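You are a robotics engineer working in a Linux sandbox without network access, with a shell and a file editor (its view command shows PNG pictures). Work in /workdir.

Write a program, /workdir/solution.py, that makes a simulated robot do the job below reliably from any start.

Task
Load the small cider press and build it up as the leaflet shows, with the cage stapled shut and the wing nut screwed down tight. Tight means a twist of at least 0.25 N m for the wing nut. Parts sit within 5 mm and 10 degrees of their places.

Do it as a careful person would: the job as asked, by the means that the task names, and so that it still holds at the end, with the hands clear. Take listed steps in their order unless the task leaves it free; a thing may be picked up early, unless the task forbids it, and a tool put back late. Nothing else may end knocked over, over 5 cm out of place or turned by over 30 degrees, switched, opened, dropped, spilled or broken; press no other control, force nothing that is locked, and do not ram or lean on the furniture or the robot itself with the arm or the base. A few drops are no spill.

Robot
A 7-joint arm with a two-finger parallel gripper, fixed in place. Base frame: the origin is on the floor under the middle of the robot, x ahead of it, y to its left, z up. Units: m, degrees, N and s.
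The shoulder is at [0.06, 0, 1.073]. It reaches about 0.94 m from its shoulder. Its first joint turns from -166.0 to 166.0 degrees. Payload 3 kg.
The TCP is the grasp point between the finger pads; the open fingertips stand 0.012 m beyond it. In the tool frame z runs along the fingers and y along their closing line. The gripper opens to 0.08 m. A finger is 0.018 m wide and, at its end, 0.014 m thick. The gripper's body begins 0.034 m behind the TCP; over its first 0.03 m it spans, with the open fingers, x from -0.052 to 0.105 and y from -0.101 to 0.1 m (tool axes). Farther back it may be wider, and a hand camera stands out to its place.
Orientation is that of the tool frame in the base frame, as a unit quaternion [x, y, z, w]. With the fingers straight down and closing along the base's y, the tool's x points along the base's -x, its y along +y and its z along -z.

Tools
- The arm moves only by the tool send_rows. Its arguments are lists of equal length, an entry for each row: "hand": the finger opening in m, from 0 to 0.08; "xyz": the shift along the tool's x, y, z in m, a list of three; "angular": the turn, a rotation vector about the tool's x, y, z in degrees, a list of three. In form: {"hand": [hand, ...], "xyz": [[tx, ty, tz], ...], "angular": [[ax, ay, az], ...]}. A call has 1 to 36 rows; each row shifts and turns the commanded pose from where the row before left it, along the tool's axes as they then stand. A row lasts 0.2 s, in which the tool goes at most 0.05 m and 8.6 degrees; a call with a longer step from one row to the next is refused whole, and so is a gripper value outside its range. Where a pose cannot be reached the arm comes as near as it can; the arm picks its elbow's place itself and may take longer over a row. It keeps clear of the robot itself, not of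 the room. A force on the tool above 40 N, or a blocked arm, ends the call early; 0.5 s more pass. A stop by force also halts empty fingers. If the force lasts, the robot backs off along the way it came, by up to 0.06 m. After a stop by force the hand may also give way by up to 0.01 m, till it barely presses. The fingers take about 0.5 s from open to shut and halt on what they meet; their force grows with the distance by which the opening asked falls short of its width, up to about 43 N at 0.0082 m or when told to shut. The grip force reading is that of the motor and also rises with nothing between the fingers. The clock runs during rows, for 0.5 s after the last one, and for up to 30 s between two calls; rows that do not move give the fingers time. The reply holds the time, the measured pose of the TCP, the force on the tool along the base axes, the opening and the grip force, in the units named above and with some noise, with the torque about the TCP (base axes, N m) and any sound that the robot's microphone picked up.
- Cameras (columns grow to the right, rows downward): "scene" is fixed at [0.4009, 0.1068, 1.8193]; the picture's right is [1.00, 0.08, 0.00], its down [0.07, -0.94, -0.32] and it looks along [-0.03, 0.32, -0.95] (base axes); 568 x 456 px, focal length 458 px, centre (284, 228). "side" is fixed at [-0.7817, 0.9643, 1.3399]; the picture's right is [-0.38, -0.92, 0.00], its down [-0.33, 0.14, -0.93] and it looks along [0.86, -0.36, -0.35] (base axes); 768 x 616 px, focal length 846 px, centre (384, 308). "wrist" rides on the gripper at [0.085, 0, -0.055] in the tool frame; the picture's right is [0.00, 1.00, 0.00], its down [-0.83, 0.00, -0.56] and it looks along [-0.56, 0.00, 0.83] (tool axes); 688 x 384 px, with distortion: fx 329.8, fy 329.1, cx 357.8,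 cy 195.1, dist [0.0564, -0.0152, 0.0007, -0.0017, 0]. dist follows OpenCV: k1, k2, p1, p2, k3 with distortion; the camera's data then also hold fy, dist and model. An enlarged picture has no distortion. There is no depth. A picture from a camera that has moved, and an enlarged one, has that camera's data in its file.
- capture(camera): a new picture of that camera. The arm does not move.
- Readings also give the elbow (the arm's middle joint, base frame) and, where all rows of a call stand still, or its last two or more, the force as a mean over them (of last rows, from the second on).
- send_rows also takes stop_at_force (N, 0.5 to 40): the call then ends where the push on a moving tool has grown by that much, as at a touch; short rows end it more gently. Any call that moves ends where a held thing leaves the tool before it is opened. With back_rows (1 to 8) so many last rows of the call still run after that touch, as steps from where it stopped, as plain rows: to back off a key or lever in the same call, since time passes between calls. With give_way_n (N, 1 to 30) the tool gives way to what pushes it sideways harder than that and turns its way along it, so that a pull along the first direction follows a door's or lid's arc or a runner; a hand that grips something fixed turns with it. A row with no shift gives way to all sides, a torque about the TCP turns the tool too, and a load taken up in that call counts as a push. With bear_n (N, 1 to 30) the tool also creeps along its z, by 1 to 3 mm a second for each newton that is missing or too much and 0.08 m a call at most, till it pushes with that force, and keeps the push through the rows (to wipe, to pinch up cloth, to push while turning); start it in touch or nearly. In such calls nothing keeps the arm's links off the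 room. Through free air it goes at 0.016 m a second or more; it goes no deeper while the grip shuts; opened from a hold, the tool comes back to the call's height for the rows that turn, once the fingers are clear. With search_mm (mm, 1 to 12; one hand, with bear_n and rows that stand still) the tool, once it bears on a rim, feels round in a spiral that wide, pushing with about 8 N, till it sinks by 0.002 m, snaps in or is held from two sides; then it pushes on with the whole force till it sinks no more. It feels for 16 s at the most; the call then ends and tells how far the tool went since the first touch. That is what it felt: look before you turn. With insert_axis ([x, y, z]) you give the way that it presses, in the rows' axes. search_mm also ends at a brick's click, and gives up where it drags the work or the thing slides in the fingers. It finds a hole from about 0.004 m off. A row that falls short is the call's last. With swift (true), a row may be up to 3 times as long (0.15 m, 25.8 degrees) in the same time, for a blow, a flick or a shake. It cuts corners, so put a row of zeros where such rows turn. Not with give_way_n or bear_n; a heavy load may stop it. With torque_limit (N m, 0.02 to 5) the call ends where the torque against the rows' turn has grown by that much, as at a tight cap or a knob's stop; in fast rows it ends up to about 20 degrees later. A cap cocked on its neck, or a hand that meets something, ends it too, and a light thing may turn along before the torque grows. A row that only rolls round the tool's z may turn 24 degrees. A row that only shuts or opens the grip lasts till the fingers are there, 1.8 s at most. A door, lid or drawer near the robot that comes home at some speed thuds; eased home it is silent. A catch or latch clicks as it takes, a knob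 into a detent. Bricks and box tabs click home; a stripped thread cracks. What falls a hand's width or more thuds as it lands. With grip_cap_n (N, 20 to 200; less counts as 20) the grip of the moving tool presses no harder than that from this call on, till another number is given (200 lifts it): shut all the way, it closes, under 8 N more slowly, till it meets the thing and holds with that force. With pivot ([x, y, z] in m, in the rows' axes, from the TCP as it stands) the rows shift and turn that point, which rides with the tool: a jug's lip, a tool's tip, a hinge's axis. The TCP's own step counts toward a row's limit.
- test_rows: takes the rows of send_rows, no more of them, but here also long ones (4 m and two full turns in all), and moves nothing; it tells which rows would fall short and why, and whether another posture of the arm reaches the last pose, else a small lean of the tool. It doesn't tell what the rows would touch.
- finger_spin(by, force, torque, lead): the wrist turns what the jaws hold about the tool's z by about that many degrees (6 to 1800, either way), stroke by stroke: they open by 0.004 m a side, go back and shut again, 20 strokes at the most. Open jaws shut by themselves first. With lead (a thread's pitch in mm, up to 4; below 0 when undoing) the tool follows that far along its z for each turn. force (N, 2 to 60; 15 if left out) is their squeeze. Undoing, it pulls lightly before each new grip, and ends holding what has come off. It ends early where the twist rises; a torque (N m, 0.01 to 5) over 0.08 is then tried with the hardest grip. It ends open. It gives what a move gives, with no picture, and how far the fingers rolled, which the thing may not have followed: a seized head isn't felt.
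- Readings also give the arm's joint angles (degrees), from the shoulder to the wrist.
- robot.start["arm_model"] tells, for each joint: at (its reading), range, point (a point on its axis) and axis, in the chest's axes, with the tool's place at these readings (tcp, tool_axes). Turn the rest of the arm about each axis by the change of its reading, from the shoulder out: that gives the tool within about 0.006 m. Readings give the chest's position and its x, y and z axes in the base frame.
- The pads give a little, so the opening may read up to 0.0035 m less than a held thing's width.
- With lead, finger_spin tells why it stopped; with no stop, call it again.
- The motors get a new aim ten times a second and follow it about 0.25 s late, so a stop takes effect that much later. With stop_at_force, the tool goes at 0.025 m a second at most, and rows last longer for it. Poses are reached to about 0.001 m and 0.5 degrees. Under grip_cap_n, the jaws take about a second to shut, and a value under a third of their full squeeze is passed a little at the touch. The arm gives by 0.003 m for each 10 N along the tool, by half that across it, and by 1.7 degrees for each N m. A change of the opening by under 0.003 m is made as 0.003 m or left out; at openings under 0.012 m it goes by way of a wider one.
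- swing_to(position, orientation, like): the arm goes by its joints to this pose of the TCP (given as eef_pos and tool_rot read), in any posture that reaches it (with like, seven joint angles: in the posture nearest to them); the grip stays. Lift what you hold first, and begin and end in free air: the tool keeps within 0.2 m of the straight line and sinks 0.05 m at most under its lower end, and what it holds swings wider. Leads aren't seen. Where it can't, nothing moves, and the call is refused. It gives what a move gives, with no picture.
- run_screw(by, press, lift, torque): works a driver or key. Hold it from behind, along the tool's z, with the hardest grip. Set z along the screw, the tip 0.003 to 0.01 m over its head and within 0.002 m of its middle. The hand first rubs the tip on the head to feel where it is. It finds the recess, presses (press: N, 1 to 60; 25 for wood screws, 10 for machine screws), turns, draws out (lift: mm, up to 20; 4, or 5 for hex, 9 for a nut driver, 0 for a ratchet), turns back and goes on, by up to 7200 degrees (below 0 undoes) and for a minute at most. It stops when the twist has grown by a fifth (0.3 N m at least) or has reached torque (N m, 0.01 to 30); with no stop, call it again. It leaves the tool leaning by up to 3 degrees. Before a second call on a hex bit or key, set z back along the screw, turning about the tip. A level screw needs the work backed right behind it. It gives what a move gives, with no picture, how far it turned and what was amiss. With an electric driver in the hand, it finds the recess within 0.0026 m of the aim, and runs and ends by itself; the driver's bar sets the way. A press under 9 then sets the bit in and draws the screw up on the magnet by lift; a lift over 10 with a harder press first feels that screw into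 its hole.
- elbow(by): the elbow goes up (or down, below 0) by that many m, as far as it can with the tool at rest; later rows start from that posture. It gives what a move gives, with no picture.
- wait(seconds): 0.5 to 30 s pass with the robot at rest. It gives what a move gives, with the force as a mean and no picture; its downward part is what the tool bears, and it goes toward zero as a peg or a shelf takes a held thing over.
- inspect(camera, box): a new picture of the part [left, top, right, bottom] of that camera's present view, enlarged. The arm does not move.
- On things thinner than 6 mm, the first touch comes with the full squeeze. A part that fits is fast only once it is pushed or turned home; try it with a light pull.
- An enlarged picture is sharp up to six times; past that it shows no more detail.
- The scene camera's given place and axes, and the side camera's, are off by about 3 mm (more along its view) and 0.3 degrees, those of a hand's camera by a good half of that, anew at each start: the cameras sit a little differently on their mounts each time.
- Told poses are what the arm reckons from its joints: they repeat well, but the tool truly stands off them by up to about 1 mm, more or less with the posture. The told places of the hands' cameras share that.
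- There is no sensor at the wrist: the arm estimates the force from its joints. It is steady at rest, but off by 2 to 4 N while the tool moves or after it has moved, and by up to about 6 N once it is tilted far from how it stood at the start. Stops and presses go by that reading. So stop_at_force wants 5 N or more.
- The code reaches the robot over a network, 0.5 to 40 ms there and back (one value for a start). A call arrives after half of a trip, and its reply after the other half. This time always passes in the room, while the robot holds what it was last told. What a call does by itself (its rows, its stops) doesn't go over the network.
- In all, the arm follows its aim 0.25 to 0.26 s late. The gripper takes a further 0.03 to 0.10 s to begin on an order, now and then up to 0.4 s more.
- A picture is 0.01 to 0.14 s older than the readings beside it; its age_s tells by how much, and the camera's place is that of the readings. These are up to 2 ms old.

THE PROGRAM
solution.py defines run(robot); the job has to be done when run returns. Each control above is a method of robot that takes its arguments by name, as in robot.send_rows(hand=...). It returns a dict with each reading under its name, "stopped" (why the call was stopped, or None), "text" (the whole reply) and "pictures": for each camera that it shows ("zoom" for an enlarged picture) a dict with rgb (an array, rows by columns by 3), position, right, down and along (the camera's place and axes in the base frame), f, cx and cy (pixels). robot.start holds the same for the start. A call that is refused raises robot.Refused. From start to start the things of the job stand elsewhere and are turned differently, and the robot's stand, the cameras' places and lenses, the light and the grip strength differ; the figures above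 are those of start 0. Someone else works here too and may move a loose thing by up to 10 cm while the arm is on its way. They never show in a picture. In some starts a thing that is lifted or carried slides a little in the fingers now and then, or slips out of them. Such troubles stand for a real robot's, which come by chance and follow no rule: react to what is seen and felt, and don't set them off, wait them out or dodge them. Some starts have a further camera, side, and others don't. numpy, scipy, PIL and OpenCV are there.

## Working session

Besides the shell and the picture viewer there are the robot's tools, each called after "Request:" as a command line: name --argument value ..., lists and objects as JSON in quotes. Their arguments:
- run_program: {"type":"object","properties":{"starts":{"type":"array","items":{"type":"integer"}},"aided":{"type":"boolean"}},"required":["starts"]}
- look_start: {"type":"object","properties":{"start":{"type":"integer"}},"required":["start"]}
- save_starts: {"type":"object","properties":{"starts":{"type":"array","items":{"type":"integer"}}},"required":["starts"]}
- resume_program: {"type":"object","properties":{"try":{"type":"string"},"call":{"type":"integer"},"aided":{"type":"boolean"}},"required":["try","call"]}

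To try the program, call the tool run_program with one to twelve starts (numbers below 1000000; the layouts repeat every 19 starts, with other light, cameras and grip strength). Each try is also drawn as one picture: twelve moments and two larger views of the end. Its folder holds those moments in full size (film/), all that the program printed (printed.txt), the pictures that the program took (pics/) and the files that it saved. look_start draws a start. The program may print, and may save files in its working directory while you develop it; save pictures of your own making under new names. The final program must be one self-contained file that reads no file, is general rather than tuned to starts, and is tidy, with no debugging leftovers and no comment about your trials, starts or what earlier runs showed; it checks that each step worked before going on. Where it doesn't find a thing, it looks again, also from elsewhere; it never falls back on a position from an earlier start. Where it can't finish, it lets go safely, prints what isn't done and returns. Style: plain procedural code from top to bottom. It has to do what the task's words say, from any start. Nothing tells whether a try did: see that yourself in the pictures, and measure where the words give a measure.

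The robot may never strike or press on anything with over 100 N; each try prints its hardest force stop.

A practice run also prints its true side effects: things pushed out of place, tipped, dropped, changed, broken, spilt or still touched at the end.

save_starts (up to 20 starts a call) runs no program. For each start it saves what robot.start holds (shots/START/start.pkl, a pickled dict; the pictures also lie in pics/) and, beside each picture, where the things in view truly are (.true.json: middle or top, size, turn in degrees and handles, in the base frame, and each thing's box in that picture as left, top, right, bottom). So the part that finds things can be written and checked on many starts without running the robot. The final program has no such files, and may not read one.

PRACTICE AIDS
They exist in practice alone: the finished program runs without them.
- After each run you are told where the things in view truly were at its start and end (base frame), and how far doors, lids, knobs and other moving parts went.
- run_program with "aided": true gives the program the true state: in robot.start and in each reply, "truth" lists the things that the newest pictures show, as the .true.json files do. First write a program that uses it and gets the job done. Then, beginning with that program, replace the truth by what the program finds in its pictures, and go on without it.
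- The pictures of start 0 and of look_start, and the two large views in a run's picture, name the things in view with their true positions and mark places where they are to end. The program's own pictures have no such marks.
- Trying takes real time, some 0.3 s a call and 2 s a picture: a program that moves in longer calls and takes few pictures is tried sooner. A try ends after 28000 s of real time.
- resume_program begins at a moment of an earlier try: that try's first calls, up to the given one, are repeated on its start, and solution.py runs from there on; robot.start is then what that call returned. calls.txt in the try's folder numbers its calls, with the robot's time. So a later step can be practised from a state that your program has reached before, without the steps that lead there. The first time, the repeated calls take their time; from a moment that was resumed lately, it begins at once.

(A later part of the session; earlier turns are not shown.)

```bash
cd /workdir && cat src/h_handle.py
```

```text
# ---------------------------------------------------------------- picking up and setting down

GRIP = dict(bundle=25)
FITS_TO = dict(cage='cage', staple='cage', board='cage', block='board')
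NUDGES = [(0, 0, 0), (0, 0, 0), (0, 1.5, 0), (0, -1.5, 0), (1.8, 0, 0), (-1.8, 0, 0)]
DOWN_WITHIN = dict(bundle=2, cage=1.5, staple=3.3, board=2, block=2.5, plate=3.3, nut=3.3)  # mm above its place, at the first try


def rise(w, height):
    """Go straight up, with care while the fingers are still beside something."""
    top = raised(w['aim'], height)
    return move(w, [raised(w['aim'], min(height, 0.025))], 0.006, stop_at_force=15) and (height <= 0.025 or move(w, [top], 0.02))


def holding(w):
    """Whether the fingers still hold their part. If they don't, it is taken as lost below them."""
    thing = w['held']
    if thing and (w['width'] < 0.4 * thing['grasp']['width'] or 'left the tool' in str(w['stopped'])):
        pose = w['tool'] @ thing['in_hand']
        thing.update(pose=shift(*pose[:2, 3], BENCH) @ turn(z=yaw_of(pose)), lost=True)
        w.update(held=None, dropped=True)
        set_fingers(w, 0.03)
    return w['held'] is not None


def reach_for(w, pick):
    """Bring the open fingers round a part, looking twice on the way. Returns False if it has moved or something is in the way."""
    thing, grasp, planned = pick['thing'], pick['grasp'], tool_for(pick)
    if not travel(w, off_part(planned, thing, grasp, 0.07)):
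        grasp['cost'] += 2
        return False
    set_fingers(w, pick['opening'])
    for height in (0.028, 0):
        seen = find_near(w, wrist_view(w), thing)
        distance, angle = apart(planned, tool_for(pick))
        if not seen or distance > 0.007 or angle > 7:
            grasp['cost'] += 2 if fallen(thing) and not seen else 0.4
            return False
        if not move(w, [off_part(tool_for(pick), thing, grasp, h) for h in (max(height, 0.022), height)], 0.005, stop_at_force=12):
            grasp['cost'] += 2
            thing['lost'] = w['dropped']
            return False
    settle(w)
    return True


def roll_block(block):
    """Take a block to lie a quarter turn further round: its 18 and 20 mm sides look alike, but the fingers tell them apart."""
    centre, foot = shift(*SHAPES['block']['middle']), lowest([body(block)])
    block['pose'] = block['pose'] @ centre @ turn(y=-90 if down_of(block)[0] > 0.5 else 90) @ inverse(centre)
    block['pose'] = raised(block['pose'], foot - lowest([body(block)]))


def pick_up(w, pick):
    """Grip a part and lift it. Returns False, with empty fingers, if that fails."""
    thing, grasp = pick['thing'], pick['grasp']
    if reach_for(w, pick):
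        set_fingers(w, 0, grip_cap_n=GRIP.get(thing['kind'], 200))
        unsure = thing['kind'] == 'block' and (w['dropped'] or fallen(thing))
        if unsure and (w['width'] > 0.0184) != (grasp['width'] > 0.019) and w['width'] > 0.015:
            roll_block(thing)
        elif abs(w['width'] - grasp['width']) < 0.005:
            thing.update(in_hand=inverse(w['tool']) @ gripped(thing, grasp, pick['skew']), grasp=grasp, placed=False, views=[])
            thing['in_hand'][1, 3] = inverse(grasp['pose'])[1, 3]
            w['held'] = thing
            way = [shift(*pick['aside'] * share) @ raised(w['aim'], 0.003) for share in (0, 1)]
            move(w, way + [raised(way[-1], 0.03)], 0.006)
            if holding(w):
                see_hold(w, wrist_view(w))
            return holding(w)
        else:
            grasp['cost'] += 1
            thing['lost'] = True
            w['tried'].append(w['tool'])
        set_fingers(w, pick['opening'])
    rise(w, max(0.005, tool_for(pick)[2, 3] + 0.07 - w['aim'][2, 3]))
    return False


def adapted(w, kind, goal):
    """A part's goal in the press, made to suit the parts that it fits to as they were seen. A staple has some play in its eyes."""
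    poses = [inverse(goal) @ thing['pose'] for thing in w['things'] if thing['kind'] == FITS_TO.get(kind) and thing.get('placed')]
    if kind in ('staple', 'block'):
        x, y = (EYE_X, EYE_Y) if kind == 'staple' else (PLACES['block'][0], 25)
        ends = [min(apply(pose, np.array([[-x, y, 0], [x, y, 0]]) * MM), key=lambda p: abs(p[0])) for pose in poses]
        low, high = sorted(ends, key=lambda p: p[1])
        middle, (across, along, _) = (low + high) / 2, high - low
        angle = -np.degrees(np.arctan2(across, along))
        if kind == 'staple':
            return goal @ shift(*middle[:2]) @ turn(z=angle - np.clip(angle / 2, -3, 3))
        return goal @ shift(middle[0]) @ turn(z=angle)
    if kind == 'board':
        cage = min(poses, key=lambda pose: abs(yaw_of(pose)))
        return goal @ shift(0.7 * cage[0, 3], 0.5 * cage[1, 3] + 0.5 * MM)
    return set_down_pose(w, kind, goal) @ shift(0.6 * poses[0][0, 3] if poses else 0)


def lower(w, goal_now, way, at_press):
    """Carry the held part along a way in, to the pose that goal_now gives, till it bears.

    Where it bears too soon, it is lifted, looked at and tried again a little
    to one side. Returns whether it got all the way down.
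    """
    thing = w['held']

    def tool_at(offset, nudge=(0, 0, 0)):
        goal = goal_now()
        return shift(*turn(z=yaw_of(goal))[:3, :3] @ np.add(offset, nudge) * MM) @ goal @ inverse(thing['in_hand'])

    for attempt, nudge in enumerate(NUDGES):
        for _ in range(3):
            if not (travel(w, tool_at(way[0])) and holding(w)):
                return False
            view = wrist_view(w)
            if not see_hold(w, view) and at_press:
                return False
            if at_press:
                see_press(w, view, FITS_TO.get(thing['kind']))
            distance, angle = apart(w['aim'], tool_at(way[0]))
            if distance < 0.006 and angle < 6:
                break
        top = tool_at(way[0])
        if clearance([(HAND, tool_at((0, 0, 0)))], obstacles_of(w)) < 0.001:
            return False
        if move(w, [tool_at(offset, nudge) for offset in way], 0.004, stop_at_force=10):
            settle(w)
            move(w, [tool_at((*way[-1][:2], -3), nudge)], 0.0025, stop_at_force=8)
        if not holding(w):
            return False
        above = (w['tool'] - tool_at((0, 0, 0)))[2, 3]
        if above < (DOWN_WITHIN[thing['kind']] + 0.3 * attempt + (0 if at_press else 12 if thing['grasp']['pinch'] else 3)) * MM:
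            if at_press and thing['kind'] == 'cage':
                move(w, [tool_at((0, 0, max(above, 0) / MM + 0.4))], 0.001, stop_at_force=8)
            return True
        move(w, [raised(w['aim'], 0.004), top], 0.005, stop_at_force=15)
    return False


def let_go(w, rolls=False):
    """Open the fingers and take the hand up, first drawing it back if the part is to roll over or lies above the fingers."""
    thing = w['held']
    thing['pose'], w['held'] = w['tool'] @ thing['in_hand'], None
    opening = roll_opening(thing['kind'], w['width']) if rolls else release_opening(w['width'])
    if rolls and bench_room(w['aim'], opening) < 0.001:
        send(w, [raised(w['aim'], 0.002 - bench_room(w['aim'], opening))])
    set_fingers(w, opening)
    if rolls:
        move(w, [w['aim'] @ shift(z=-DRAW_BACK)], 0.004, stop_at_force=12)
    elif thing['grasp']['pinch']:
        ways = [w['aim'] @ shift(z=-back) for back in (0, 0.01, 0.02, 0.03, 0.045)]
        clear = [tool for tool in ways if column_room(gripper(tool, w['opening'] + 0.002), [body(thing)], 0.001, 0.001) >= 0.001]
        move(w, (clear + ways[-1:])[:1], 0.005, stop_at_force=12)
    rise(w, 0.07)


def put_at_edge(w, tool):
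    """Stand the held bundle on the bench's edge. The lower finger feels for that edge, starting from a pose just beyond it."""
    thing = w['held']
    if not (travel(w, raised(tool, 0.09)) and holding(w)):
        return
    if move(w, [raised(tool, 0.005)], 0.006, stop_at_force=10) and not move(w, [w['aim'] @ shift(z=0.025)], 0.003, stop_at_force=7):
        free = w['aim'] @ shift(z=-0.001)
        move(w, [free, raised(free, -0.006)], 0.002, stop_at_force=6)
        if holding(w):
            thing.update(pose=w['tool'] @ thing['in_hand'], lost=True)
            w['held'] = None
            set_fingers(w, 0.075)
    move(w, [w['aim'] @ shift(z=-0.005 if holding(w) else -0.035)], 0.005, stop_at_force=12)
    rise(w, 0.09)


def put_on_bench(w, spot):
    """Set the held part down at a pose outside the press. Returns whether the hand is empty."""
    thing = w['held']
    if hangs_over(spot @ inverse(thing['in_hand'])):
        put_at_edge(w, spot @ inverse(thing['in_hand']))
    elif lower(w, lambda: spot, WAYS_IN['staple'] if thing['kind'] == 'staple' else [(0, 0, 22), (0, 0, 6)], False):
        rolls = thing['grasp']['pinch'] and comes_to_rest(thing['kind'], -spot[2:3, :3])[0] @ -spot[2, :3] < 0.99
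        let_go(w, rolls)
        thing.update(pose=spot, lost=rolls or (thing['kind'] == 'cage' and thing['grasp']['pinch']))
        if not thing['lost']:
            find_near(w, wrist_view(w), thing)
    return not holding(w)


def slide_out(w, thing):
    """Push or draw a part that cannot be gripped where it lies into the open. Returns whether there is a way to."""
    slide = plan_slide(w, thing) if on_bench(w, thing) else None
    if slide is None or not travel(w, raised(slide[0], 0.09)):
        return False
    first, way, drawn = slide
    w['tried'].append(first)
    set_fingers(w, 0)
    ready = move(w, [raised(first, 0.004 * drawn)], 0.006, stop_at_force=10)
    if ready and (not drawn or not move(w, [raised(first, -0.007)], 0.002, stop_at_force=6)):
        first = raised(w['aim'], -0.002 * drawn)
        move(w, [first, shift(*way) @ first], 0.005, stop_at_force=12)
        if not drawn:
            move(w, [shift(*-0.004 * unit(way)) @ w['aim']], 0.004)
    rise(w, 0.09)
    set_fingers(w, 0.03)
    thing['lost'] = w['dropped'] = True
    return True


def present_grasp(w):
    """The grasp by which the part is seen to be held. It is let go higher up if the hand would now meet the bench first."""
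    grasp = dict(w['held']['grasp'], pose=inverse(w['held']['in_hand']))
    tool = raised(grasp['release'], BENCH) @ grasp['pose']
    lack = 0 if hangs_over(tool) else max(0, 0.0002 - bench_room(tool, grasp['width'] + 0.006))
    return dict(grasp, release=raised(grasp['release'], lack))


def set_down(w, origin=None):
    """Empty the hand: at a free spot on the bench, or else where the part came from, or else on whatever is below it."""
    thing, failed = w['held'], []
    for _ in range(3 if origin is None or thing['kind'] != 'staple' or on_bench(w, thing) else 0):
        spot = spot_on_bench(w, thing, present_grasp(w), failed)
        if spot is None:
            break
        if put_on_bench(w, spot):
            return
        failed.append(spot)
    if origin is None or not put_on_bench(w, origin):
        move(w, [raised(w['aim'], BENCH - w['aim'][2, 3])], 0.005, stop_at_force=8)
        if holding(w):
            let_go(w)
            thing['lost'] = w['dropped'] = True


def put_in_press(w):
    """Put the held part into a free place and see that it sits there. Returns whether the hand is empty."""
    thing, kind, grasp = w['held'], w['held']['kind'], w['held']['grasp']
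    distance, angle = apart(grasp['pose'], inverse(thing['in_hand']))
    held_by = grasp if distance < 0.003 and angle < 4.5 else present_grasp(w)
    goal = best_goal(w, thing, held_by, free_places(w, kind), state_of(w['chain'], w['aim'], w['joints']))[1]
    if goal is None:
        return False
    place = inverse(w['press']['pose']) @ goal
    if not lower(w, lambda: adapted(w, kind, w['press']['pose'] @ place), WAYS_IN[kind], True):
        grasp['cost'] += 1
        return not holding(w)
    let_go(w)
    thing.update(pose=adapted(w, kind, w['press']['pose'] @ place), placed=kind != 'nut')
    if kind == 'nut':
        return True
    view = wrist_view(w)
    see_press(w, view)
    thing['lost'] = not shows(w, view, thing, 0.18)
    thing['placed'] = not thing['lost'] and sits_at(thing, w['press']['pose'] @ place)
    return True


# ---------------------------------------------------------------- the wing nut

PITCH, NUT_SEAT = 1.75 * MM, (FLOOR + 135) * MM
TWIST = 0.6  # as the arm reads it; well over what is asked, since the reading is rough
LEAD = 30  # the fingers take the hub this far round towards the wings, which they push once the hub slips


def see_nut(w, nut):
    """Open the fingers wide of the wings and place the nut on the spindle. Returns how far it stands above the plate."""
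    set_fingers(w, 0.068)
    view = wrist_view(w)
    see_press(w, view)
    shape, others = SHAPES['nut'], others_in_view(w, nut)
    black = (likeness(view, 'nut') - 0.3) * ~silhouette(view, view['hand'])
    poses = [shift(*w['press']['pose'][:2, 3], nut['pose'][2, 3]) @ turn(z=yaw_of(nut['pose']) + angle) for angle in range(-90, 90, 3)]
    pose = max(poses, key=lambda pose: black[silhouette(view, [(shape, pose)])].sum())
    nut['pose'] = fit(view, shape, pose, others, (0.3, 0.3, 2, 0.01, 0.01, 2), SPREADS[1:])
    nut['lost'] = edge_support(view, *body(nut), others) < 0.4
    return nut['pose'][2, 3] - BENCH - NUT_SEAT


def grip_nut(w, nut):
    """Roll the open hand back round the nut, to where a stroke begins, and close it. Returns whether it holds the hub."""
    back = (w['joints'][6] + yaw_of(w['aim']) - yaw_of(nut['pose']) + LEAD - FIRST_ROLL + 45) % 180 + FIRST_ROLL - 45 - w['joints'][6]
    tool = tool_pose(apply(nut['pose'], [0, 0, 0.016]), yaw_of(w['aim']))
    send(w, [tool @ turn(z=angle) for angle in np.linspace(0, back, int(abs(back) / 22) + 2)])
    settle(w)
    set_fingers(w, 0)
    return abs(w['width'] - 0.026) < 0.005


def tighten(w, idle):
    """Turn on in small steps, reading the twist at rest. Returns whether the nut is tight."""
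    for _ in range(10):
        send(w, [w['aim'] @ turn(z=2.5)] * 3)
        if w['moment'][2] - idle > TWIST:
            return True
    return False


def screw_down(w, nut):
    """Run the nut, which has been set on the spindle, down in half turns and tighten it."""
    point, idle, tight = apply(nut['pose'], [0, 0, 0.016]), [0.0], False
    tool = tool_pose(point, bearing(w['chain'], point)[0] + 225)
    require(travel(w, raised(tool, 0.05)), 'the wing nut cannot be reached')
    set_fingers(w, 0.068)
    move(w, [tool], 0.008, stop_at_force=12)
    for _ in range(26):
        gap = see_nut(w, nut)
        if tight or nut['lost']:
            break
        if not grip_nut(w, nut):
            continue
        in_hand, near = inverse(w['tool']) @ nut['pose'], gap < 0.0014
        start = raised(w['aim'], -0.001 if gap > 0.0095 else 0)  # a light push, for the thread to take
        angles = np.arange(0, LAST_ROLL - w['joints'][6], 5 if near else 15)[1:]
        if send(w, [start @ turn(z=angle) @ shift(z=PITCH * angle / 360) for angle in angles], torque_limit=0.45):
            idle.append(w['moment'][2])
        elif gap < 0.003:
            tight = tighten(w, np.median(idle))
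        nut['pose'] = w['tool'] @ in_hand
    nut['placed'] = tight and gap < 0.002 and not nut['lost']
    rise(w, 0.07)
    require(nut['placed'] or nut['lost'], 'the wing nut is not tight')
```

```bash
cd /workdir && cat src/g_look.py src/i_run.py
```

```text
# ---------------------------------------------------------------- looking

LOOSE = ('plate', 'bundle', 'bundle', 'holder', 'board', 'board', 'cage', 'cage', 'block', 'block', 'nut', 'staple', 'staple')
SITS_WITHIN = dict(bundle=(5.5, 6), cage=(3, 2), staple=(3.6, 8), board=(4.5, 6))  # mm and degrees; a bundle has yet to be pushed home


def require(done, what):
    if not done:
        raise RuntimeError(what)


def scene_aim(w):
    lens = w['lens']['scene']
    return lens['position'] + lens['along'] * (BENCH - lens['position'][2]) / lens['along'][2]


def park(w):
    """Take the arm out of the scene camera's view of the bench."""
    middle = bearing(w['chain'], scene_aim(w))[0]
    azimuth = middle - 100 * (1 if middle > 0 else -1)
    return travel(w, tool_pose(apply(shift(*w['chain']['points'][0]) @ turn(z=azimuth), [0.42, 0, 0.08]), azimuth + 180))


def look_at(w, point, distance, choices):
    """Aim the wrist camera at a point, by the first of some (yaw from the robot's line, lean) that it can reach."""
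    for yaw, lean in choices:
        tool = tool_pose([0, 0, 0], bearing(w['chain'], point)[0] + yaw, lean)
        tool[:3, 3] = point - apply(tool @ w['mount'], [0, 0, distance])
        if posture(w['chain'], tool) is not None and clearance(gripper(tool, 0.08), obstacles_of(w)) > 0.017 and travel(w, tool):
            return True
    return False


def staples_in(holder):
    return [holder @ shift(0, y * MM, 26 * MM) for y in (-28, 28)]


def measure_press(w):
    """Look at the press from three sides, to place it exactly and to learn how the wrist camera sits."""
    shape, press, views = SHAPES['press'], w['press']['pose'], []
    for yaw in (90, 180, 270):
        if look_at(w, apply(press, [0, 0, 0.08]), 0.33, [(yaw, 15), (yaw, 0), (yaw + 0.3 * (180 - yaw), 0)]):
            views.append(wrist_view(w, apply(press, shape['corners'])))
    require(len(views) > 1, 'the press cannot be looked at')
    press = match_edges(views[1], shape, [press], shifts_within(0.018, MM))[0]
    w['mount_error']['wrist'], press = calibrate(views, press)
    require(min(edge_support(view, shape, press) for view in views) > 0.5, 'the press is not where it was seen')
    correction = shift(*(press - w['press']['pose'])[:3, 3])
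    told = camera_pose(w['lens']['scene'])
    w['mount_error']['scene'] = inverse(told) @ correction @ told
    for thing in w['things']:
        thing['pose'] = correction @ thing['pose']
    w['press']['pose'] = press


def bench_view(w):
    park(w)
    return scene_view(w, scene_aim(w) + level(circle(0.62), 0))


def survey(w):
    """Find the press, the leaflet and the parts."""
    for yaw in (180, 90, 270):
        view = bench_view(w)
        press = find_press(view, w['chain'], scene_aim(w), 0.5)
        if press is None and look_at(w, scene_aim(w), 0.55, product([yaw], (15, 0, 30))):
            press = find_press(wrist_view(w), w['chain'], scene_aim(w), 0.5)
        if press is not None:
            break
    require(press is not None, 'the press is not to be seen')
    w.update(press=dict(kind='press', pose=press), edge=find_edge(view, press))
    w['things'] = [w['press'], dict(kind='leaflet', pose=find_leaflet(view, press)[1])]
    find_missing(w, view, press[:3, 3], 0.62, 0.3, False)
    w['bench'] = cv2.convexHull(np.float32(np.vstack([apply(pose, shape['corners']) for shape, pose in obstacles_of(w)])[:, :2]))
    measure_press(w)


def others_in_view(w, thing):
    """All that may hide a thing, with what the hand holds."""
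    return obstacles_of(w, [thing]) + (carried(w, w['tool'])[3:] if thing is not w['held'] else [])


def perched(thing):
    """Whether a part has fallen and come to rest on other things."""
    return bool(thing.get('fell') and not thing.get('placed') and lowest([body(thing)]) > 0.004)


def may_lean(w, thing):
    """Whether a part may lie aslant. A block does so only on other things."""
    alone = thing['kind'] == 'block' and not perched(thing) and clearance([body(thing)], obstacles_of(w, [thing]), 0.01) >= 0.01
    return thing.get('fell') and not thing.get('placed') and not alone


def search_perched(w, view, kind, centre, others, leaning=False):
    """Where a part most likely rests on other things about a centre, at the press or away from it: (evidence, pose)."""
    at_press = np.linalg.norm((centre - w['press']['pose'][:3, 3])[:2]) < 0.09
    heights = [PLACES[kind][1] + above for above in (4, 26, -22) if PLACES[kind][1] + above > FLOOR] if at_press else [12]
    downs, lower_by = (LEANING, 8) if leaning else (ASLANT + DOWNS[kind], 0)
    return max((search(view, kind, centre, 0.11, others, downs, (height - lower_by) * MM) for height in heights), key=lambda f: f[0])


def refit(w, view, thing, reach=0.008):
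    """Place a thing anew if the picture shows it near its last place. Returns how well it does, or 0.

    One that fell may lean on something or lie on top of it, which earlier pictures of it help to tell.
    """
    shape, others = SHAPES[thing['kind']], others_in_view(w, thing)
    centre, free = shift(*middle_of(thing)), unexplained(view, others, perched(thing))
    turned = [centre @ turn(z=angle) @ inverse(centre) @ thing['pose'] for angle in (-6, -3, 0, 3, 6)]
    poses = [thing['pose'], *match_edges(view, shape, turned, shifts_within(reach, max(MM, reach / 14)), free, 2)]
    poses = [fit(view, shape, pose, others) for pose in poses]
    marks = [(edge_support(view, shape, pose, others), pose) for pose in poses]
    if may_lean(w, thing):
        if max(mark for mark, _ in marks) < 0.75:
            poses += tipped(shape, thing['pose']) + tipped(shape, poses[-1])
        for pose in poses:
            pose = fit_perched([view, *thing.get('views', [])], shape, pose, others)
            marks.append((edge_support(view, shape, pose, others) - 0.08 * (not perched(thing)), pose))
    mark, pose = max(marks, key=lambda f: f[0] - 0.15 * (apart(f[1], thing['pose'])[0] > 0.015))
    if mark < 0.45:
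        return 0
    thing['pose'] = pose
    return mark


def shows(w, view, thing, least):
    """Whether a picture shows a thing, in shape and colour, close to where it is thought to be. It is placed anew if so."""
    return bool(refit(w, view, thing)) and evidence(view, thing['kind'], thing['pose'], others_in_view(w, thing)) > least


def find_near(w, view, thing):
    """Place a loose thing by a wrist picture, also if it has been moved. One that isn't in it is marked as lost.

    One that fell may lie otherwise than it seemed to from afar. How a block lies is left for the fingers to tell.
    """
    kind, last, others = thing['kind'], thing['pose'], others_in_view(w, thing)
    centre, mark = middle_of(thing), refit(w, view, thing, 0.008 if in_press(w, thing) else 0.025)
    if kind == 'cage' and not fallen(thing):  # one that has moved is sought from farther off, since close by one slat looks like the next
        mark *= mark > (0.55 if thing.get('fell') or apart(last, thing['pose'])[0] < 0.005 else 0.7)
    elif mark < (0.8 if may_lean(w, thing) else 0.7) and (perched(thing) or on_bench(w, thing)):
        downs = ways_to_lie(kind) if thing.get('fell') and kind != 'block' else [down_of(thing)]
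        found, pose = search_perched(w, view, kind, centre, others) if perched(thing) else search(view, kind, centre, 0.14, others, downs)
        if found > max(0.5, evidence(view, kind, thing['pose'], others) + 0.1, mark * (kind == 'block' and fallen(thing))):
            thing['pose'], mark = pose, found
    if kind == 'plate':
        thing['pose'] = thing['pose'] @ turn(z=-yaw_of(inverse(last) @ thing['pose']) * (abs(last[2, 2]) > 0.9))
    least = 0.1 if kind == 'cage' and not fallen(thing) else 0.2  # a black hoop may fill much of the picture
    thing['lost'] = not mark or (mark < 0.8 and evidence(view, kind, thing['pose'], others) < least)
    if thing['lost'] and kind == 'staple' and not (on_bench(w, thing) or in_press(w, thing)):
        for other in loose(w, ['holder', 'staple']):
            other['lost'] = True
    return not thing['lost']


def missing_kinds(w):
    kinds = list(LOOSE)
    for thing in w['things']:
        if thing['kind'] in kinds:
            kinds.remove(thing['kind'])
    return kinds


def add_finds(w, things):
    w['things'] += [thing for thing in things if inside_edge(w, middle_of(thing)) > -0.015]


def find_missing(w, view, centre, reach, least=0.5, fallen_too=True):
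    """Add the missing things that a picture shows, on the bench about a centre or in the staples' holder."""
    add_finds(w, find_parts(view, [kind for kind in missing_kinds(w) if kind != 'staple'], centre, reach, obstacles_of(w), least, fallen_too))
    for staple in [dict(kind='staple', pose=pose) for holder in loose(w, ['holder']) for pose in staples_in(holder['pose'])]:
        taken = any(np.linalg.norm(middle_of(other) - middle_of(staple)) < 0.012 for other in loose(w, ['staple']))
        if 'staple' in missing_kinds(w) and not taken and shows(w, view, staple, 0.35):
            w['things'].append(staple)
    if fallen_too and 'holder' not in missing_kinds(w):
        add_finds(w, find_parts(view, [kind for kind in missing_kinds(w) if kind == 'staple'], centre, reach, obstacles_of(w), least, True))


def forget(w, things):
    w['things'] = [thing for thing in w['things'] if not any(thing is other for other in things)]


def look_from(w, point, yaw):
    """A wrist picture of a point from about one side, or None where the arm can't get there."""
    return wrist_view(w) if look_at(w, point, 0.3, product((yaw, yaw + 40, yaw - 40), (15, 0, -15))) else None


def confirm_finds(w, yaw):
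    """Look from other sides at the things that were only faintly seen, and forget those that don't show again."""
    for thing in [thing for thing in w['things'] if thing.pop('doubtful', False)]:
        views = (look_from(w, middle_of(thing), yaw + angle) for angle in (90, -90))
        if not any(view and (refit(w, view, thing, 0.02) > 0.78 or shows(w, view, thing, 0.4)) for view in views):
            forget(w, [thing])


def look_over(w, point, yaw, least=0.5):
    """Look for the missing things about a point with the wrist camera, and return its picture. One that fell may have pushed its neighbours."""
    view = look_from(w, point, yaw) if missing_kinds(w) else None
    if view:
        near = [thing for thing in loose(w) if on_bench(w, thing) and np.linalg.norm(middle_of(thing) - point) < 0.1]
        forget(w, [thing for thing in near if not refit(w, view, thing, 0.025)])
        find_missing(w, view, point, 0.2, least)
        confirm_finds(w, yaw)
    return view


def poses_on_top(w, views, kind, point):
    """The likely poses of a part in a free place of the press, and then those on top of other things about a point."""
    shape, others = SHAPES[kind], obstacles_of(w)
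    for pose in [twin for place in free_places(w, kind) for twin in twins(kind, place)[:6 if kind == 'nut' else 1]]:
        pose = fit_motion(views, [(shape, pose)], pose, ON_BENCH, others, (4, 3, *SPREADS)) @ pose
        if max(evidence(view, kind, pose, others) for view in views) > 0.35:
            yield pose
    for leaning, view in product((False, True), views):
        mark, pose = search_perched(w, view, kind, point, others, leaning)
        if mark > 0.35:
            for _ in range(2):
                poses = [fit_perched(views, shape, start, others) for start in [pose, *tipped(shape, pose)]]
                pose = max(poses, key=lambda pose: mean_support(views, shape, pose, others))
            if has_room(view, shape, raised(pose, 0.003), others):
                yield pose


def look_on_top(w, kind, point, least):
    """Look from three sides for a part that may have landed in the press or on other things, and take what best suits all the pictures."""
    views, best = list(filter(None, (look_over(w, point, yaw) for yaw in (180, 90, 270) if kind in missing_kinds(w)))), None
    for pose in poses_on_top(w, views, kind, point) if views and kind in missing_kinds(w) else []:
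        mark = mean_support(views, SHAPES[kind], pose, obstacles_of(w))
        if mark > least:
            least, best = mark, dict(kind=kind, pose=pose, fell=True, views=views)
        if mark > 0.76:
            break
    if best:
        best['placed'] = kind != 'nut' and any(sits_at(best, twin) for place in free_places(w, kind) for twin in twins(kind, place))
        w['things'].append(best)


def look_everywhere(w, yaw, least):
    """Look for the missing things with the scene camera, then all over the bench with the wrist camera. The leaflet may have been pushed."""
    if missing_kinds(w):
        view = bench_view(w)
        loose(w, ['leaflet'])[0]['pose'] = find_leaflet(view, w['press']['pose'])[1]
        find_missing(w, view, w['press']['pose'][:3, 3], 0.62, least)
        confirm_finds(w, yaw + 90)
    for x, y in product((0, 0.3, -0.3), (0, -0.2, 0.2)):
        look_over(w, apply(w['press']['pose'], [x, y, 0]), yaw, max(least, 0.4))


def look_round(w):
    """Look for what is lost or missing: where it was, all over the bench, on top of other things, and once more for a fainter likeness."""
    lost = [thing for thing in w['things'] if thing.get('lost')]
    rise(w, max(0.01, BENCH + 0.16 - w['aim'][2, 3]))
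    forget(w, lost)
    parts = [(thing, apply(w['press']['pose'], [0, 0, PLACES[thing['kind']][1] * MM])) for thing in lost if thing['kind'] in ORDER]
    for thing, top in parts:
        if in_press(w, thing):
            look_on_top(w, thing['kind'], top, 0.65)
    for yaw, thing in product((180, 270, 90), lost[:2]):
        look_over(w, middle_of(thing), yaw)
    look_everywhere(w, 180, 0.5)
    for thing, top in parts:
        look_on_top(w, thing['kind'], top, 0.55)
        look_on_top(w, thing['kind'], middle_of(thing), 0.55)
    look_everywhere(w, 90, 0.3)


def see_hold(w, view):
    """Find how the held part sits in the fingers. Returns whether the picture shows it there.

    Its distance from the camera is the least sure, so that is left as it was unless it has clearly changed, as when the part sinks.
    """
    held, tool = w['held'], view['tool']
    shape, last = SHAPES[held['kind']], tool @ held['in_hand']
    poses = [last]
    for _ in range(2):
        poses = [fit_motion([view], [(shape, pose)], tool, (5, 0.7, 5, 1.5, 8, 2)) @ pose for pose in poses]
        mark, best = max(((edge_support(view, shape, pose), pose) for pose in poses), key=lambda f: f[0] - apart(f[1], last)[1] / 150)
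        if mark > 0.7:
            break
        slides = shifts_within(0.012, 1.5 * MM)[:, [0, 2, 1]] @ tool[:3, :3].T
        poses = [best, *match_edges(view, shape, [tool @ turn(y=angle) @ held['in_hand'] for angle in range(-24, 25, 4)], slides, count=4),
                 *match_edges(view, shape, [last], slides)]
    if mark < 0.65 and held['grasp']['pinch']:
        turned = [tool @ turn(*angles) @ held['in_hand'] for angles in product((-10, 0, 10), repeat=3)]
        for pose in match_edges(view, shape, turned, shifts_within(0.012, 1.5 * MM) @ view['pose'][:3, :3].T, count=12):
            pose = fit_motion([view], [(shape, pose)], tool, (5, 5, 5, 10, 10, 10)) @ pose
            mark, best = max((mark, best), (edge_support(view, shape, pose) - 0.12, pose), key=lambda f: f[0])
    steady = fit_motion([view], [(shape, last)], tool @ turn(y=-50), (5, 0.7, 0.03, 1.5, 8, 2)) @ last
    sunk = apply(steady, shape['middle'])[2] - apply(best, shape['middle'])[2] > 0.002
    if apart(steady @ inverse(held['in_hand']), tool)[0] < 0.0018 and edge_support(view, shape, steady) > mark - (0.04 if sunk else 0.15):
        best = steady
    if mark > 0.4:
        held['in_hand'] = inverse(tool) @ best
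    return mark > 0.4


def see_press(w, view, kind=None):
    """Move the press, with all that is in it, to where this picture shows it: the arm's own error differs with its posture.

    Then the parts of a kind in it, if one is given, are placed one by one.
    """
    group = [thing for thing in w['things'] if thing is w['press'] or thing.get('placed')]
    motion = fit_motion([view], [body(thing) for thing in group], w['press']['pose'], (0.5, 0.5, 0.01, 0.01, 0.01, 0.01),
                        carried(w, w['tool'])[3:], (1.5, 1, 0.7, 0.5))
    for thing in group:
        thing['pose'] = motion @ thing['pose']
    for thing in group:
        if thing['kind'] == kind:
            thing['pose'] = fit(view, *body(thing), others_in_view(w, thing), (0.5, 0.5, 0.01, 0.01, 0.01, 0.5), (1.5, 1, 0.7, 0.5))


def sits_at(thing, place):
    middle = apply(place, SHAPES[thing['kind']]['middle'])
    turned = abs(wrap(yaw_of(thing['pose']) - yaw_of(place))) * (thing['kind'] != 'plate')
    most, angle = SITS_WITHIN.get(thing['kind'], (3.6, 6))
    return np.linalg.norm(middle_of(thing) - middle) < most * MM and max(turned, tilt_of(thing['pose'])) < angle


# ---------------------------------------------------------------- the job

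def shift_part(w, pick, spot=None):
    """Pick a part up and put it into the press, or at a spot on the bench if one is given or the press won't take it."""
    thing, origin = pick['thing'], shift(*pick['aside']) @ pick['thing']['pose']
    if not pick_up(w, pick) or (spot is None and put_in_press(w)):
        return
    thing['moves'] = thing.get('moves', 0) + 1
    if spot is None or not put_on_bench(w, spot):
        set_down(w, origin)


def move_aside(w, thing, most=np.inf):
    """Move a part to where it is better taken from, if there is a pick that costs no more than most. Returns whether there is."""
    for _ in range(4):
        pick = best_pick(w, thing, 1.5)
        if not pick or pick['cost'] > most:
            break
        spot = spot_on_bench(w, thing, pick['grasp'])
        if spot is not None:
            shift_part(w, pick, spot)
            return True
        pick['grasp']['cost'] += 2
    return False


def free_part(w, thing):
    """Bring a part that cannot go straight into the press into the open, or else its neighbours away from it. Returns whether there is a way."""
    distances = [(np.linalg.norm(middle_of(other) - middle_of(thing)), other) for other in loose(w) if other is not thing and on_bench(w, other)]
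    near = [other for distance, other in sorted(distances, key=lambda d: d[0]) if distance < 0.16 and other.get('moves', 0) < 2]
    return move_aside(w, thing) or slide_out(w, thing) or any(move_aside(w, other) for other in near)


def next_step(w, kind):
    """Do one thing towards putting a part of this kind into the press. One that has fallen goes first, as it may be in the way."""
    for thing in loose(w, ORDER[3:]) if kind in ORDER[:2] else []:
        near = np.linalg.norm((middle_of(thing) - w['press']['pose'][:3, 3])[:2]) < 0.33
        if near and not best_pick(built_up_to(w, thing['kind']), thing, 8) and move_aside(w, thing):
            return
    things, places = [thing for thing in loose(w, [kind]) if thing.get('fell')] or loose(w, [kind]), free_places(w, kind)
    if kind == 'nut' and np.linalg.norm(middle_of(things[0]) - apply(places[0], SHAPES['nut']['middle'])) < 0.012:
        screw_down(w, things[0])
        return
    pick = plan_direct(w, things, places, TIPS if kind == 'staple' else TIPS[:1])
    if pick and kind != 'staple' and pick['cost'] > 3 and not pick['thing'].get('moves'):
        needless = pick['cost'] - min([cost for cost, _ in best_placings(w, pick['thing'], places)], default=np.inf)
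        if needless > 2.5 and move_aside(w, pick['thing'], needless - 2):
            return
    if pick:
        shift_part(w, pick)
    else:
        things.sort(key=lambda thing: thing.get('moves', 0))
        if not any(free_part(w, thing) for thing in things if kind != 'staple' or fallen(thing) or thing.get('fell')):
            w['doubts'] += 1
            require(w['doubts'] < 4, f'no {kind} can be reached')
            for thing in things:
                thing['lost'] = True


def fill_places(w, kind):
    for _ in range(30):
        if missing_kinds(w) or any(thing.get('lost') for thing in w['things']):
            look_round(w)
        if not free_places(w, kind):
            break
        require(kind not in missing_kinds(w), f'a {kind} is not to be found')
        next_step(w, kind)
    require(not free_places(w, kind), f'a {kind} is not in its place')


def build(w):
    """Put the parts in, kind by kind. The nut holds all but the staples, so those are looked at once more."""
    for kind in ORDER:
        fill_places(w, kind)
    for staple in [thing for thing in w['things'] if thing['kind'] == 'staple']:
        views = (look_from(w, middle_of(staple), yaw) for yaw in (180, 90, 270))
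        staple['lost'] = not any(view and shows(w, view, staple, 0.18) for view in views)
    fill_places(w, 'staple')


def new_world(robot):
    start = robot.start
    w = dict(robot=robot, chain=arm_chain(start), lens=start['pictures'], things=[], grasps={}, tried=[], held=None, opening=0.08,
             doubts=0, dropped=False, mount_error=dict(scene=np.eye(4), wrist=np.eye(4)))
    read_arm(w, start)
    w.update(aim=w['tool'], mount=inverse(w['tool']) @ camera_pose(start['pictures']['wrist']))
    return w


def stand_clear(w):
    """Set down what the hand may still hold, and take the hand up."""
    if holding(w):
        set_down(w)
    elif w['opening'] == 0:
        set_fingers(w, release_opening(w['width']))
    rise(w, max(0.01, BENCH + 0.3 - w['aim'][2, 3]))


def run(robot):
    w = new_world(robot)
    try:
        survey(w)
        build(w)
        print('The press is built up and the wing nut is tight.')
    except Exception as trouble:  # whatever ends the job, the hand is left empty and clear
        left = [kind for kind in ORDER if sum(thing['kind'] == kind and bool(thing.get('placed')) for thing in w['things']) < COUNTS[kind]]
        print(f"Not done: {trouble}. Still to be fitted: {', '.join(left)}.")
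    stand_clear(w)
```

```bash
cd /workdir && cat dev/x_block.py; echo ------; cat dev/x_slip.py; echo ------; cat dev/p_all.py; echo -----; cat dev/m80.py; echo
```

```text
# ---- development: roll each block on to its side and back
_fake = [False]
_read0 = read_arm
def read_arm(w, reply):
    _read0(w, reply)
    if _fake[0] and w.get('opening') == 0 and 0.016 < w['width'] < 0.0215: w['width'] = 0.0374 - w['width']
def build(w):
    w['dropped'] = True
    for i in range(2):
        other = loose(w, ['block'])[1] if i == 0 else mine
        for fake in (True, False):
            _fake[0] = fake
            for k in range(9):
                if missing_kinds(w) or any(t.get('lost') for t in w['things']): look_round(w)
                mine = [b for b in loose(w, ['block']) if b is not other][0]
                was, moves = fallen(mine), mine.get('moves', 0)
                _L('LAB state', np.round(down_of(mine), 1))
                if not move_aside(w, mine): _L('LAB no pick'); break
                if not was and mine.get('moves', 0) > moves: break
            _L('LAB righted', i, fake, 'steps', k + 1)
------


# ---- development: let parts fall on the way, at a random row
_slip = dict(rng=None, armed=False)
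_SLIP_P, _SLIP_KINDS = globals().get('SLIP_P', 0.5), globals().get('SLIP_KINDS', ORDER)
_travel0, _send0, _pick0 = travel, send, pick_up
def pick_up(w, pick):
    if _slip['rng'] is None: _slip['rng'] = np.random.default_rng(int(abs(w['mount_error']['wrist'][0, 3]) * 1e9))
    ok = _pick0(w, pick); t = pick['thing']
    _slip['armed'] = ok and not t.get('tried') and t['kind'] in _SLIP_KINDS and _slip['rng'].random() < (0.1 if t.get('fell') else _SLIP_P)
    if ok: t['tried'] = True
    return ok
def travel(w, goal):
    _slip['in'] = True
    try: return _travel0(w, goal)
    finally: _slip['in'] = False
def send(w, poses, opening=None, **k):
    if not (_slip['armed'] and _slip.get('in') and w['held'] and len(poses) > 4): return _send0(w, poses, opening, **k)
    _slip['armed'] = False; n = int(_slip['rng'].integers(1, len(poses) - 1)); t = w['held']
    if not _send0(w, poses[:n], opening, **k): return False
    m = apply(w['tool'] @ t['in_hand'], SHAPES[t['kind']]['middle'])
    _L('LAB drop', t['kind'], 'row', n, 'of', len(poses), 'from press %.0f' % (np.linalg.norm((m - w['press']['pose'][:3, 3])[:2]) / MM), 'height %.0f' % (lowest(carried(w, w['tool'])[3:]) / MM))
    _send0(w, poses[n:n + 1] * 2, min(.08, w['width'] + .014)); _send0(w, [w['aim']], 0)
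    w['stopped'] = 'the held thing left the tool' if w['width'] < .004 else None
    return not w['stopped'] and _send0(w, poses[n + 1:], opening, **k)
def screw_down(w, nut):
    nut['placed'] = True; _L('LAB nut on spindle')
------

SLIP_P = 0.45
-----
import numpy as np
# order per start: bundle cage staple board block bundle cage staple board block plate nut
E = {
135:"0.586 -0.376 .815 -136;0.59 -0.378 .83 -135;0.512 -0.408 .871 -135;0.589 -0.376 .864 -135;0.553 -0.368 .888 45;0.544 -0.331 .815 44;0.541 -0.33 .83 45;0.62 -0.3 .871 45;0.545 -0.331 .864 45;0.579 -0.34 .888 -135;0.567 -0.354 .908 0;0.566 -0.354 .934 0",
136:".482 .412 .815 -45;.435 .364 .83 135;.407 .442 .871 -45;.484 .412 .864 -45;.474 .376 .888 -45;.438 .367 .815 135;.485 .413 .83 -44;.514 .335 .871 -46;.438 .367 .864 135;.448 .403 .888 -45;.46 .389 .908 0;.46 .389 .934 0",
137:".402 .402 .815 135;.399 .399 .83 135;.37 .477 .871 -45;.446 .447 .864 -44;.41 .439 .888 -44;.446 .446 .815 -45;.449 .448 .83 -44;.478 .37 .871 -46;.401 .402 .864 135;.438 .413 .888 136;.425 .425 .908 0;.424 .424 .934 0",
138:".25 .468 .815 180;.25 .534 .83 0;.174 .498 .871 1;.25 .531 .864 0;.27 .501 .888 -179;.25 .53 .815 0;.25 .464 .83 -179;.325 .499 .871 0;.251 .467 .864 180;.231 .5 .888 0;.25 .499 .908 0;.25 .5 .934 0",
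139:".366 .507 .815 134;.414 .555 .83 -45;.335 .583 .871 -46;.366 .508 .864 135;.402 .518 .888 -45;.412 .553 .815 -44;.364 .505 .83 135;.443 .477 .871 -45;.411 .553 .864 -45;.375 .544 .888 -45;.389 .531 .908 0;.389 .53 .934 0",
140:".482 .482 .815 -45;.485 .484 .83 -44;.405 .512 .871 -46;.437 .438 .864 135;.474 .448 .888 -46;.437 .438 .815 135;.435 .435 .83 136;.514 .407 .871 133;.483 .483 .864 -45;.448 .474 .888 135;.459 .46 .908 0;.46 .46 .934 0",
141:".733 0 .815 -90;.666 0 .83 91;.7 .075 .871 -91;.669 -.001 .864 90;.702 .018 .888 -90;.669 -.001 .815 89;.736 0 .83 -90;.702 -.076 .871 -92;.733 -.001 .864 -91;.702 -.021 .888 -91;.7 .001 .908 0;.7 0 .934 0",
142:".669 .049 .815 90;.736 .05 .83 -90;.701 -.027 .871 -90;.669 .049 .864 90;.702 .069 .888 -89;.732 .049 .815 -90;.665 .049 .83 90;.7 .125 .871 91;.733 .05 .864 -90;.702 .031 .888 91;.7 .05 .908 0;.7 .05 .934 0",
143:".508 .436 .815 134;.555 .484 .83 -46;.584 .405 .871 -44;.553 .482 .864 -45;.518 .474 .888 136;.553 .482 .815 -45;.506 .434 .83 134;.478 .513 .871 137;.509 .437 .864 135;.545 .447 .888 137;.53 .459 .908 0;.53 .46 .934 0",
144:".446 .516 .815 -45;.4 .47 .83 135;.478 .442 .871 -45;.447 .518 .864 -45;.438 .482 .888 -46;.402 .472 .815 134;.449 .52 .83 -45;.371 .549 .871 -44;.402 .473 .864 135;.411 .51 .888 -46;.425 .495 .908 0;.424 .495 .934 0",
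145:".402 .473 .815 135;.45 .519 .83 -45;.479 .442 .871 134;.447 .518 .864 -45;.411 .51 .888 -44;.447 .517 .815 -45;.4 .47 .83 136;.37 .548 .871 -46;.401 .472 .864 135;.439 .482 .888 134;.425 .495 .908 0;.424 .495 .934 0",
146:".368 .439 .815 135;.365 .434 .83 135;.335 .513 .871 -46;.413 .482 .864 -45;.377 .473 .888 -44;.411 .482 .815 -43;.414 .484 .83 -45;.444 .405 .871 -45;.37 .437 .864 135;.404 .446 .888 -44;.39 .459 .908 0;.389 .46 .934 0"}
K='bundle cage staple board block'.split()*2+['plate','nut']
NOM=dict(bundle=(0,31,815),cage=(0,34.5,830),staple=(76,0,871),board=(0,31,864),block=(19.1,0,888),plate=(0,0,908),nut=(0,0,934))
for s,t in E.items():
    a=np.array([r.split() for r in t.split(';')],float); c=a[-1,:2]
    yaw=round(a[1,3]/45)*45; r=np.radians(yaw); R=np.array([[np.cos(r),np.sin(r)],[-np.sin(r),np.cos(r)]])
    d=[];an=[]
    for k,p in zip(K,a):
        q=np.r_[np.abs(R@(p[:2]-c))*1000,p[2]*1000]
        d.append(np.linalg.norm(q-NOM[k])); an.append(0 if k in('plate','nut') else abs((p[3]-yaw+90)%180-90))
    print(s,'worst %.1f mm (%s), %.0f deg'%(max(d),K[int(np.argmax(d))],max(an)))
```

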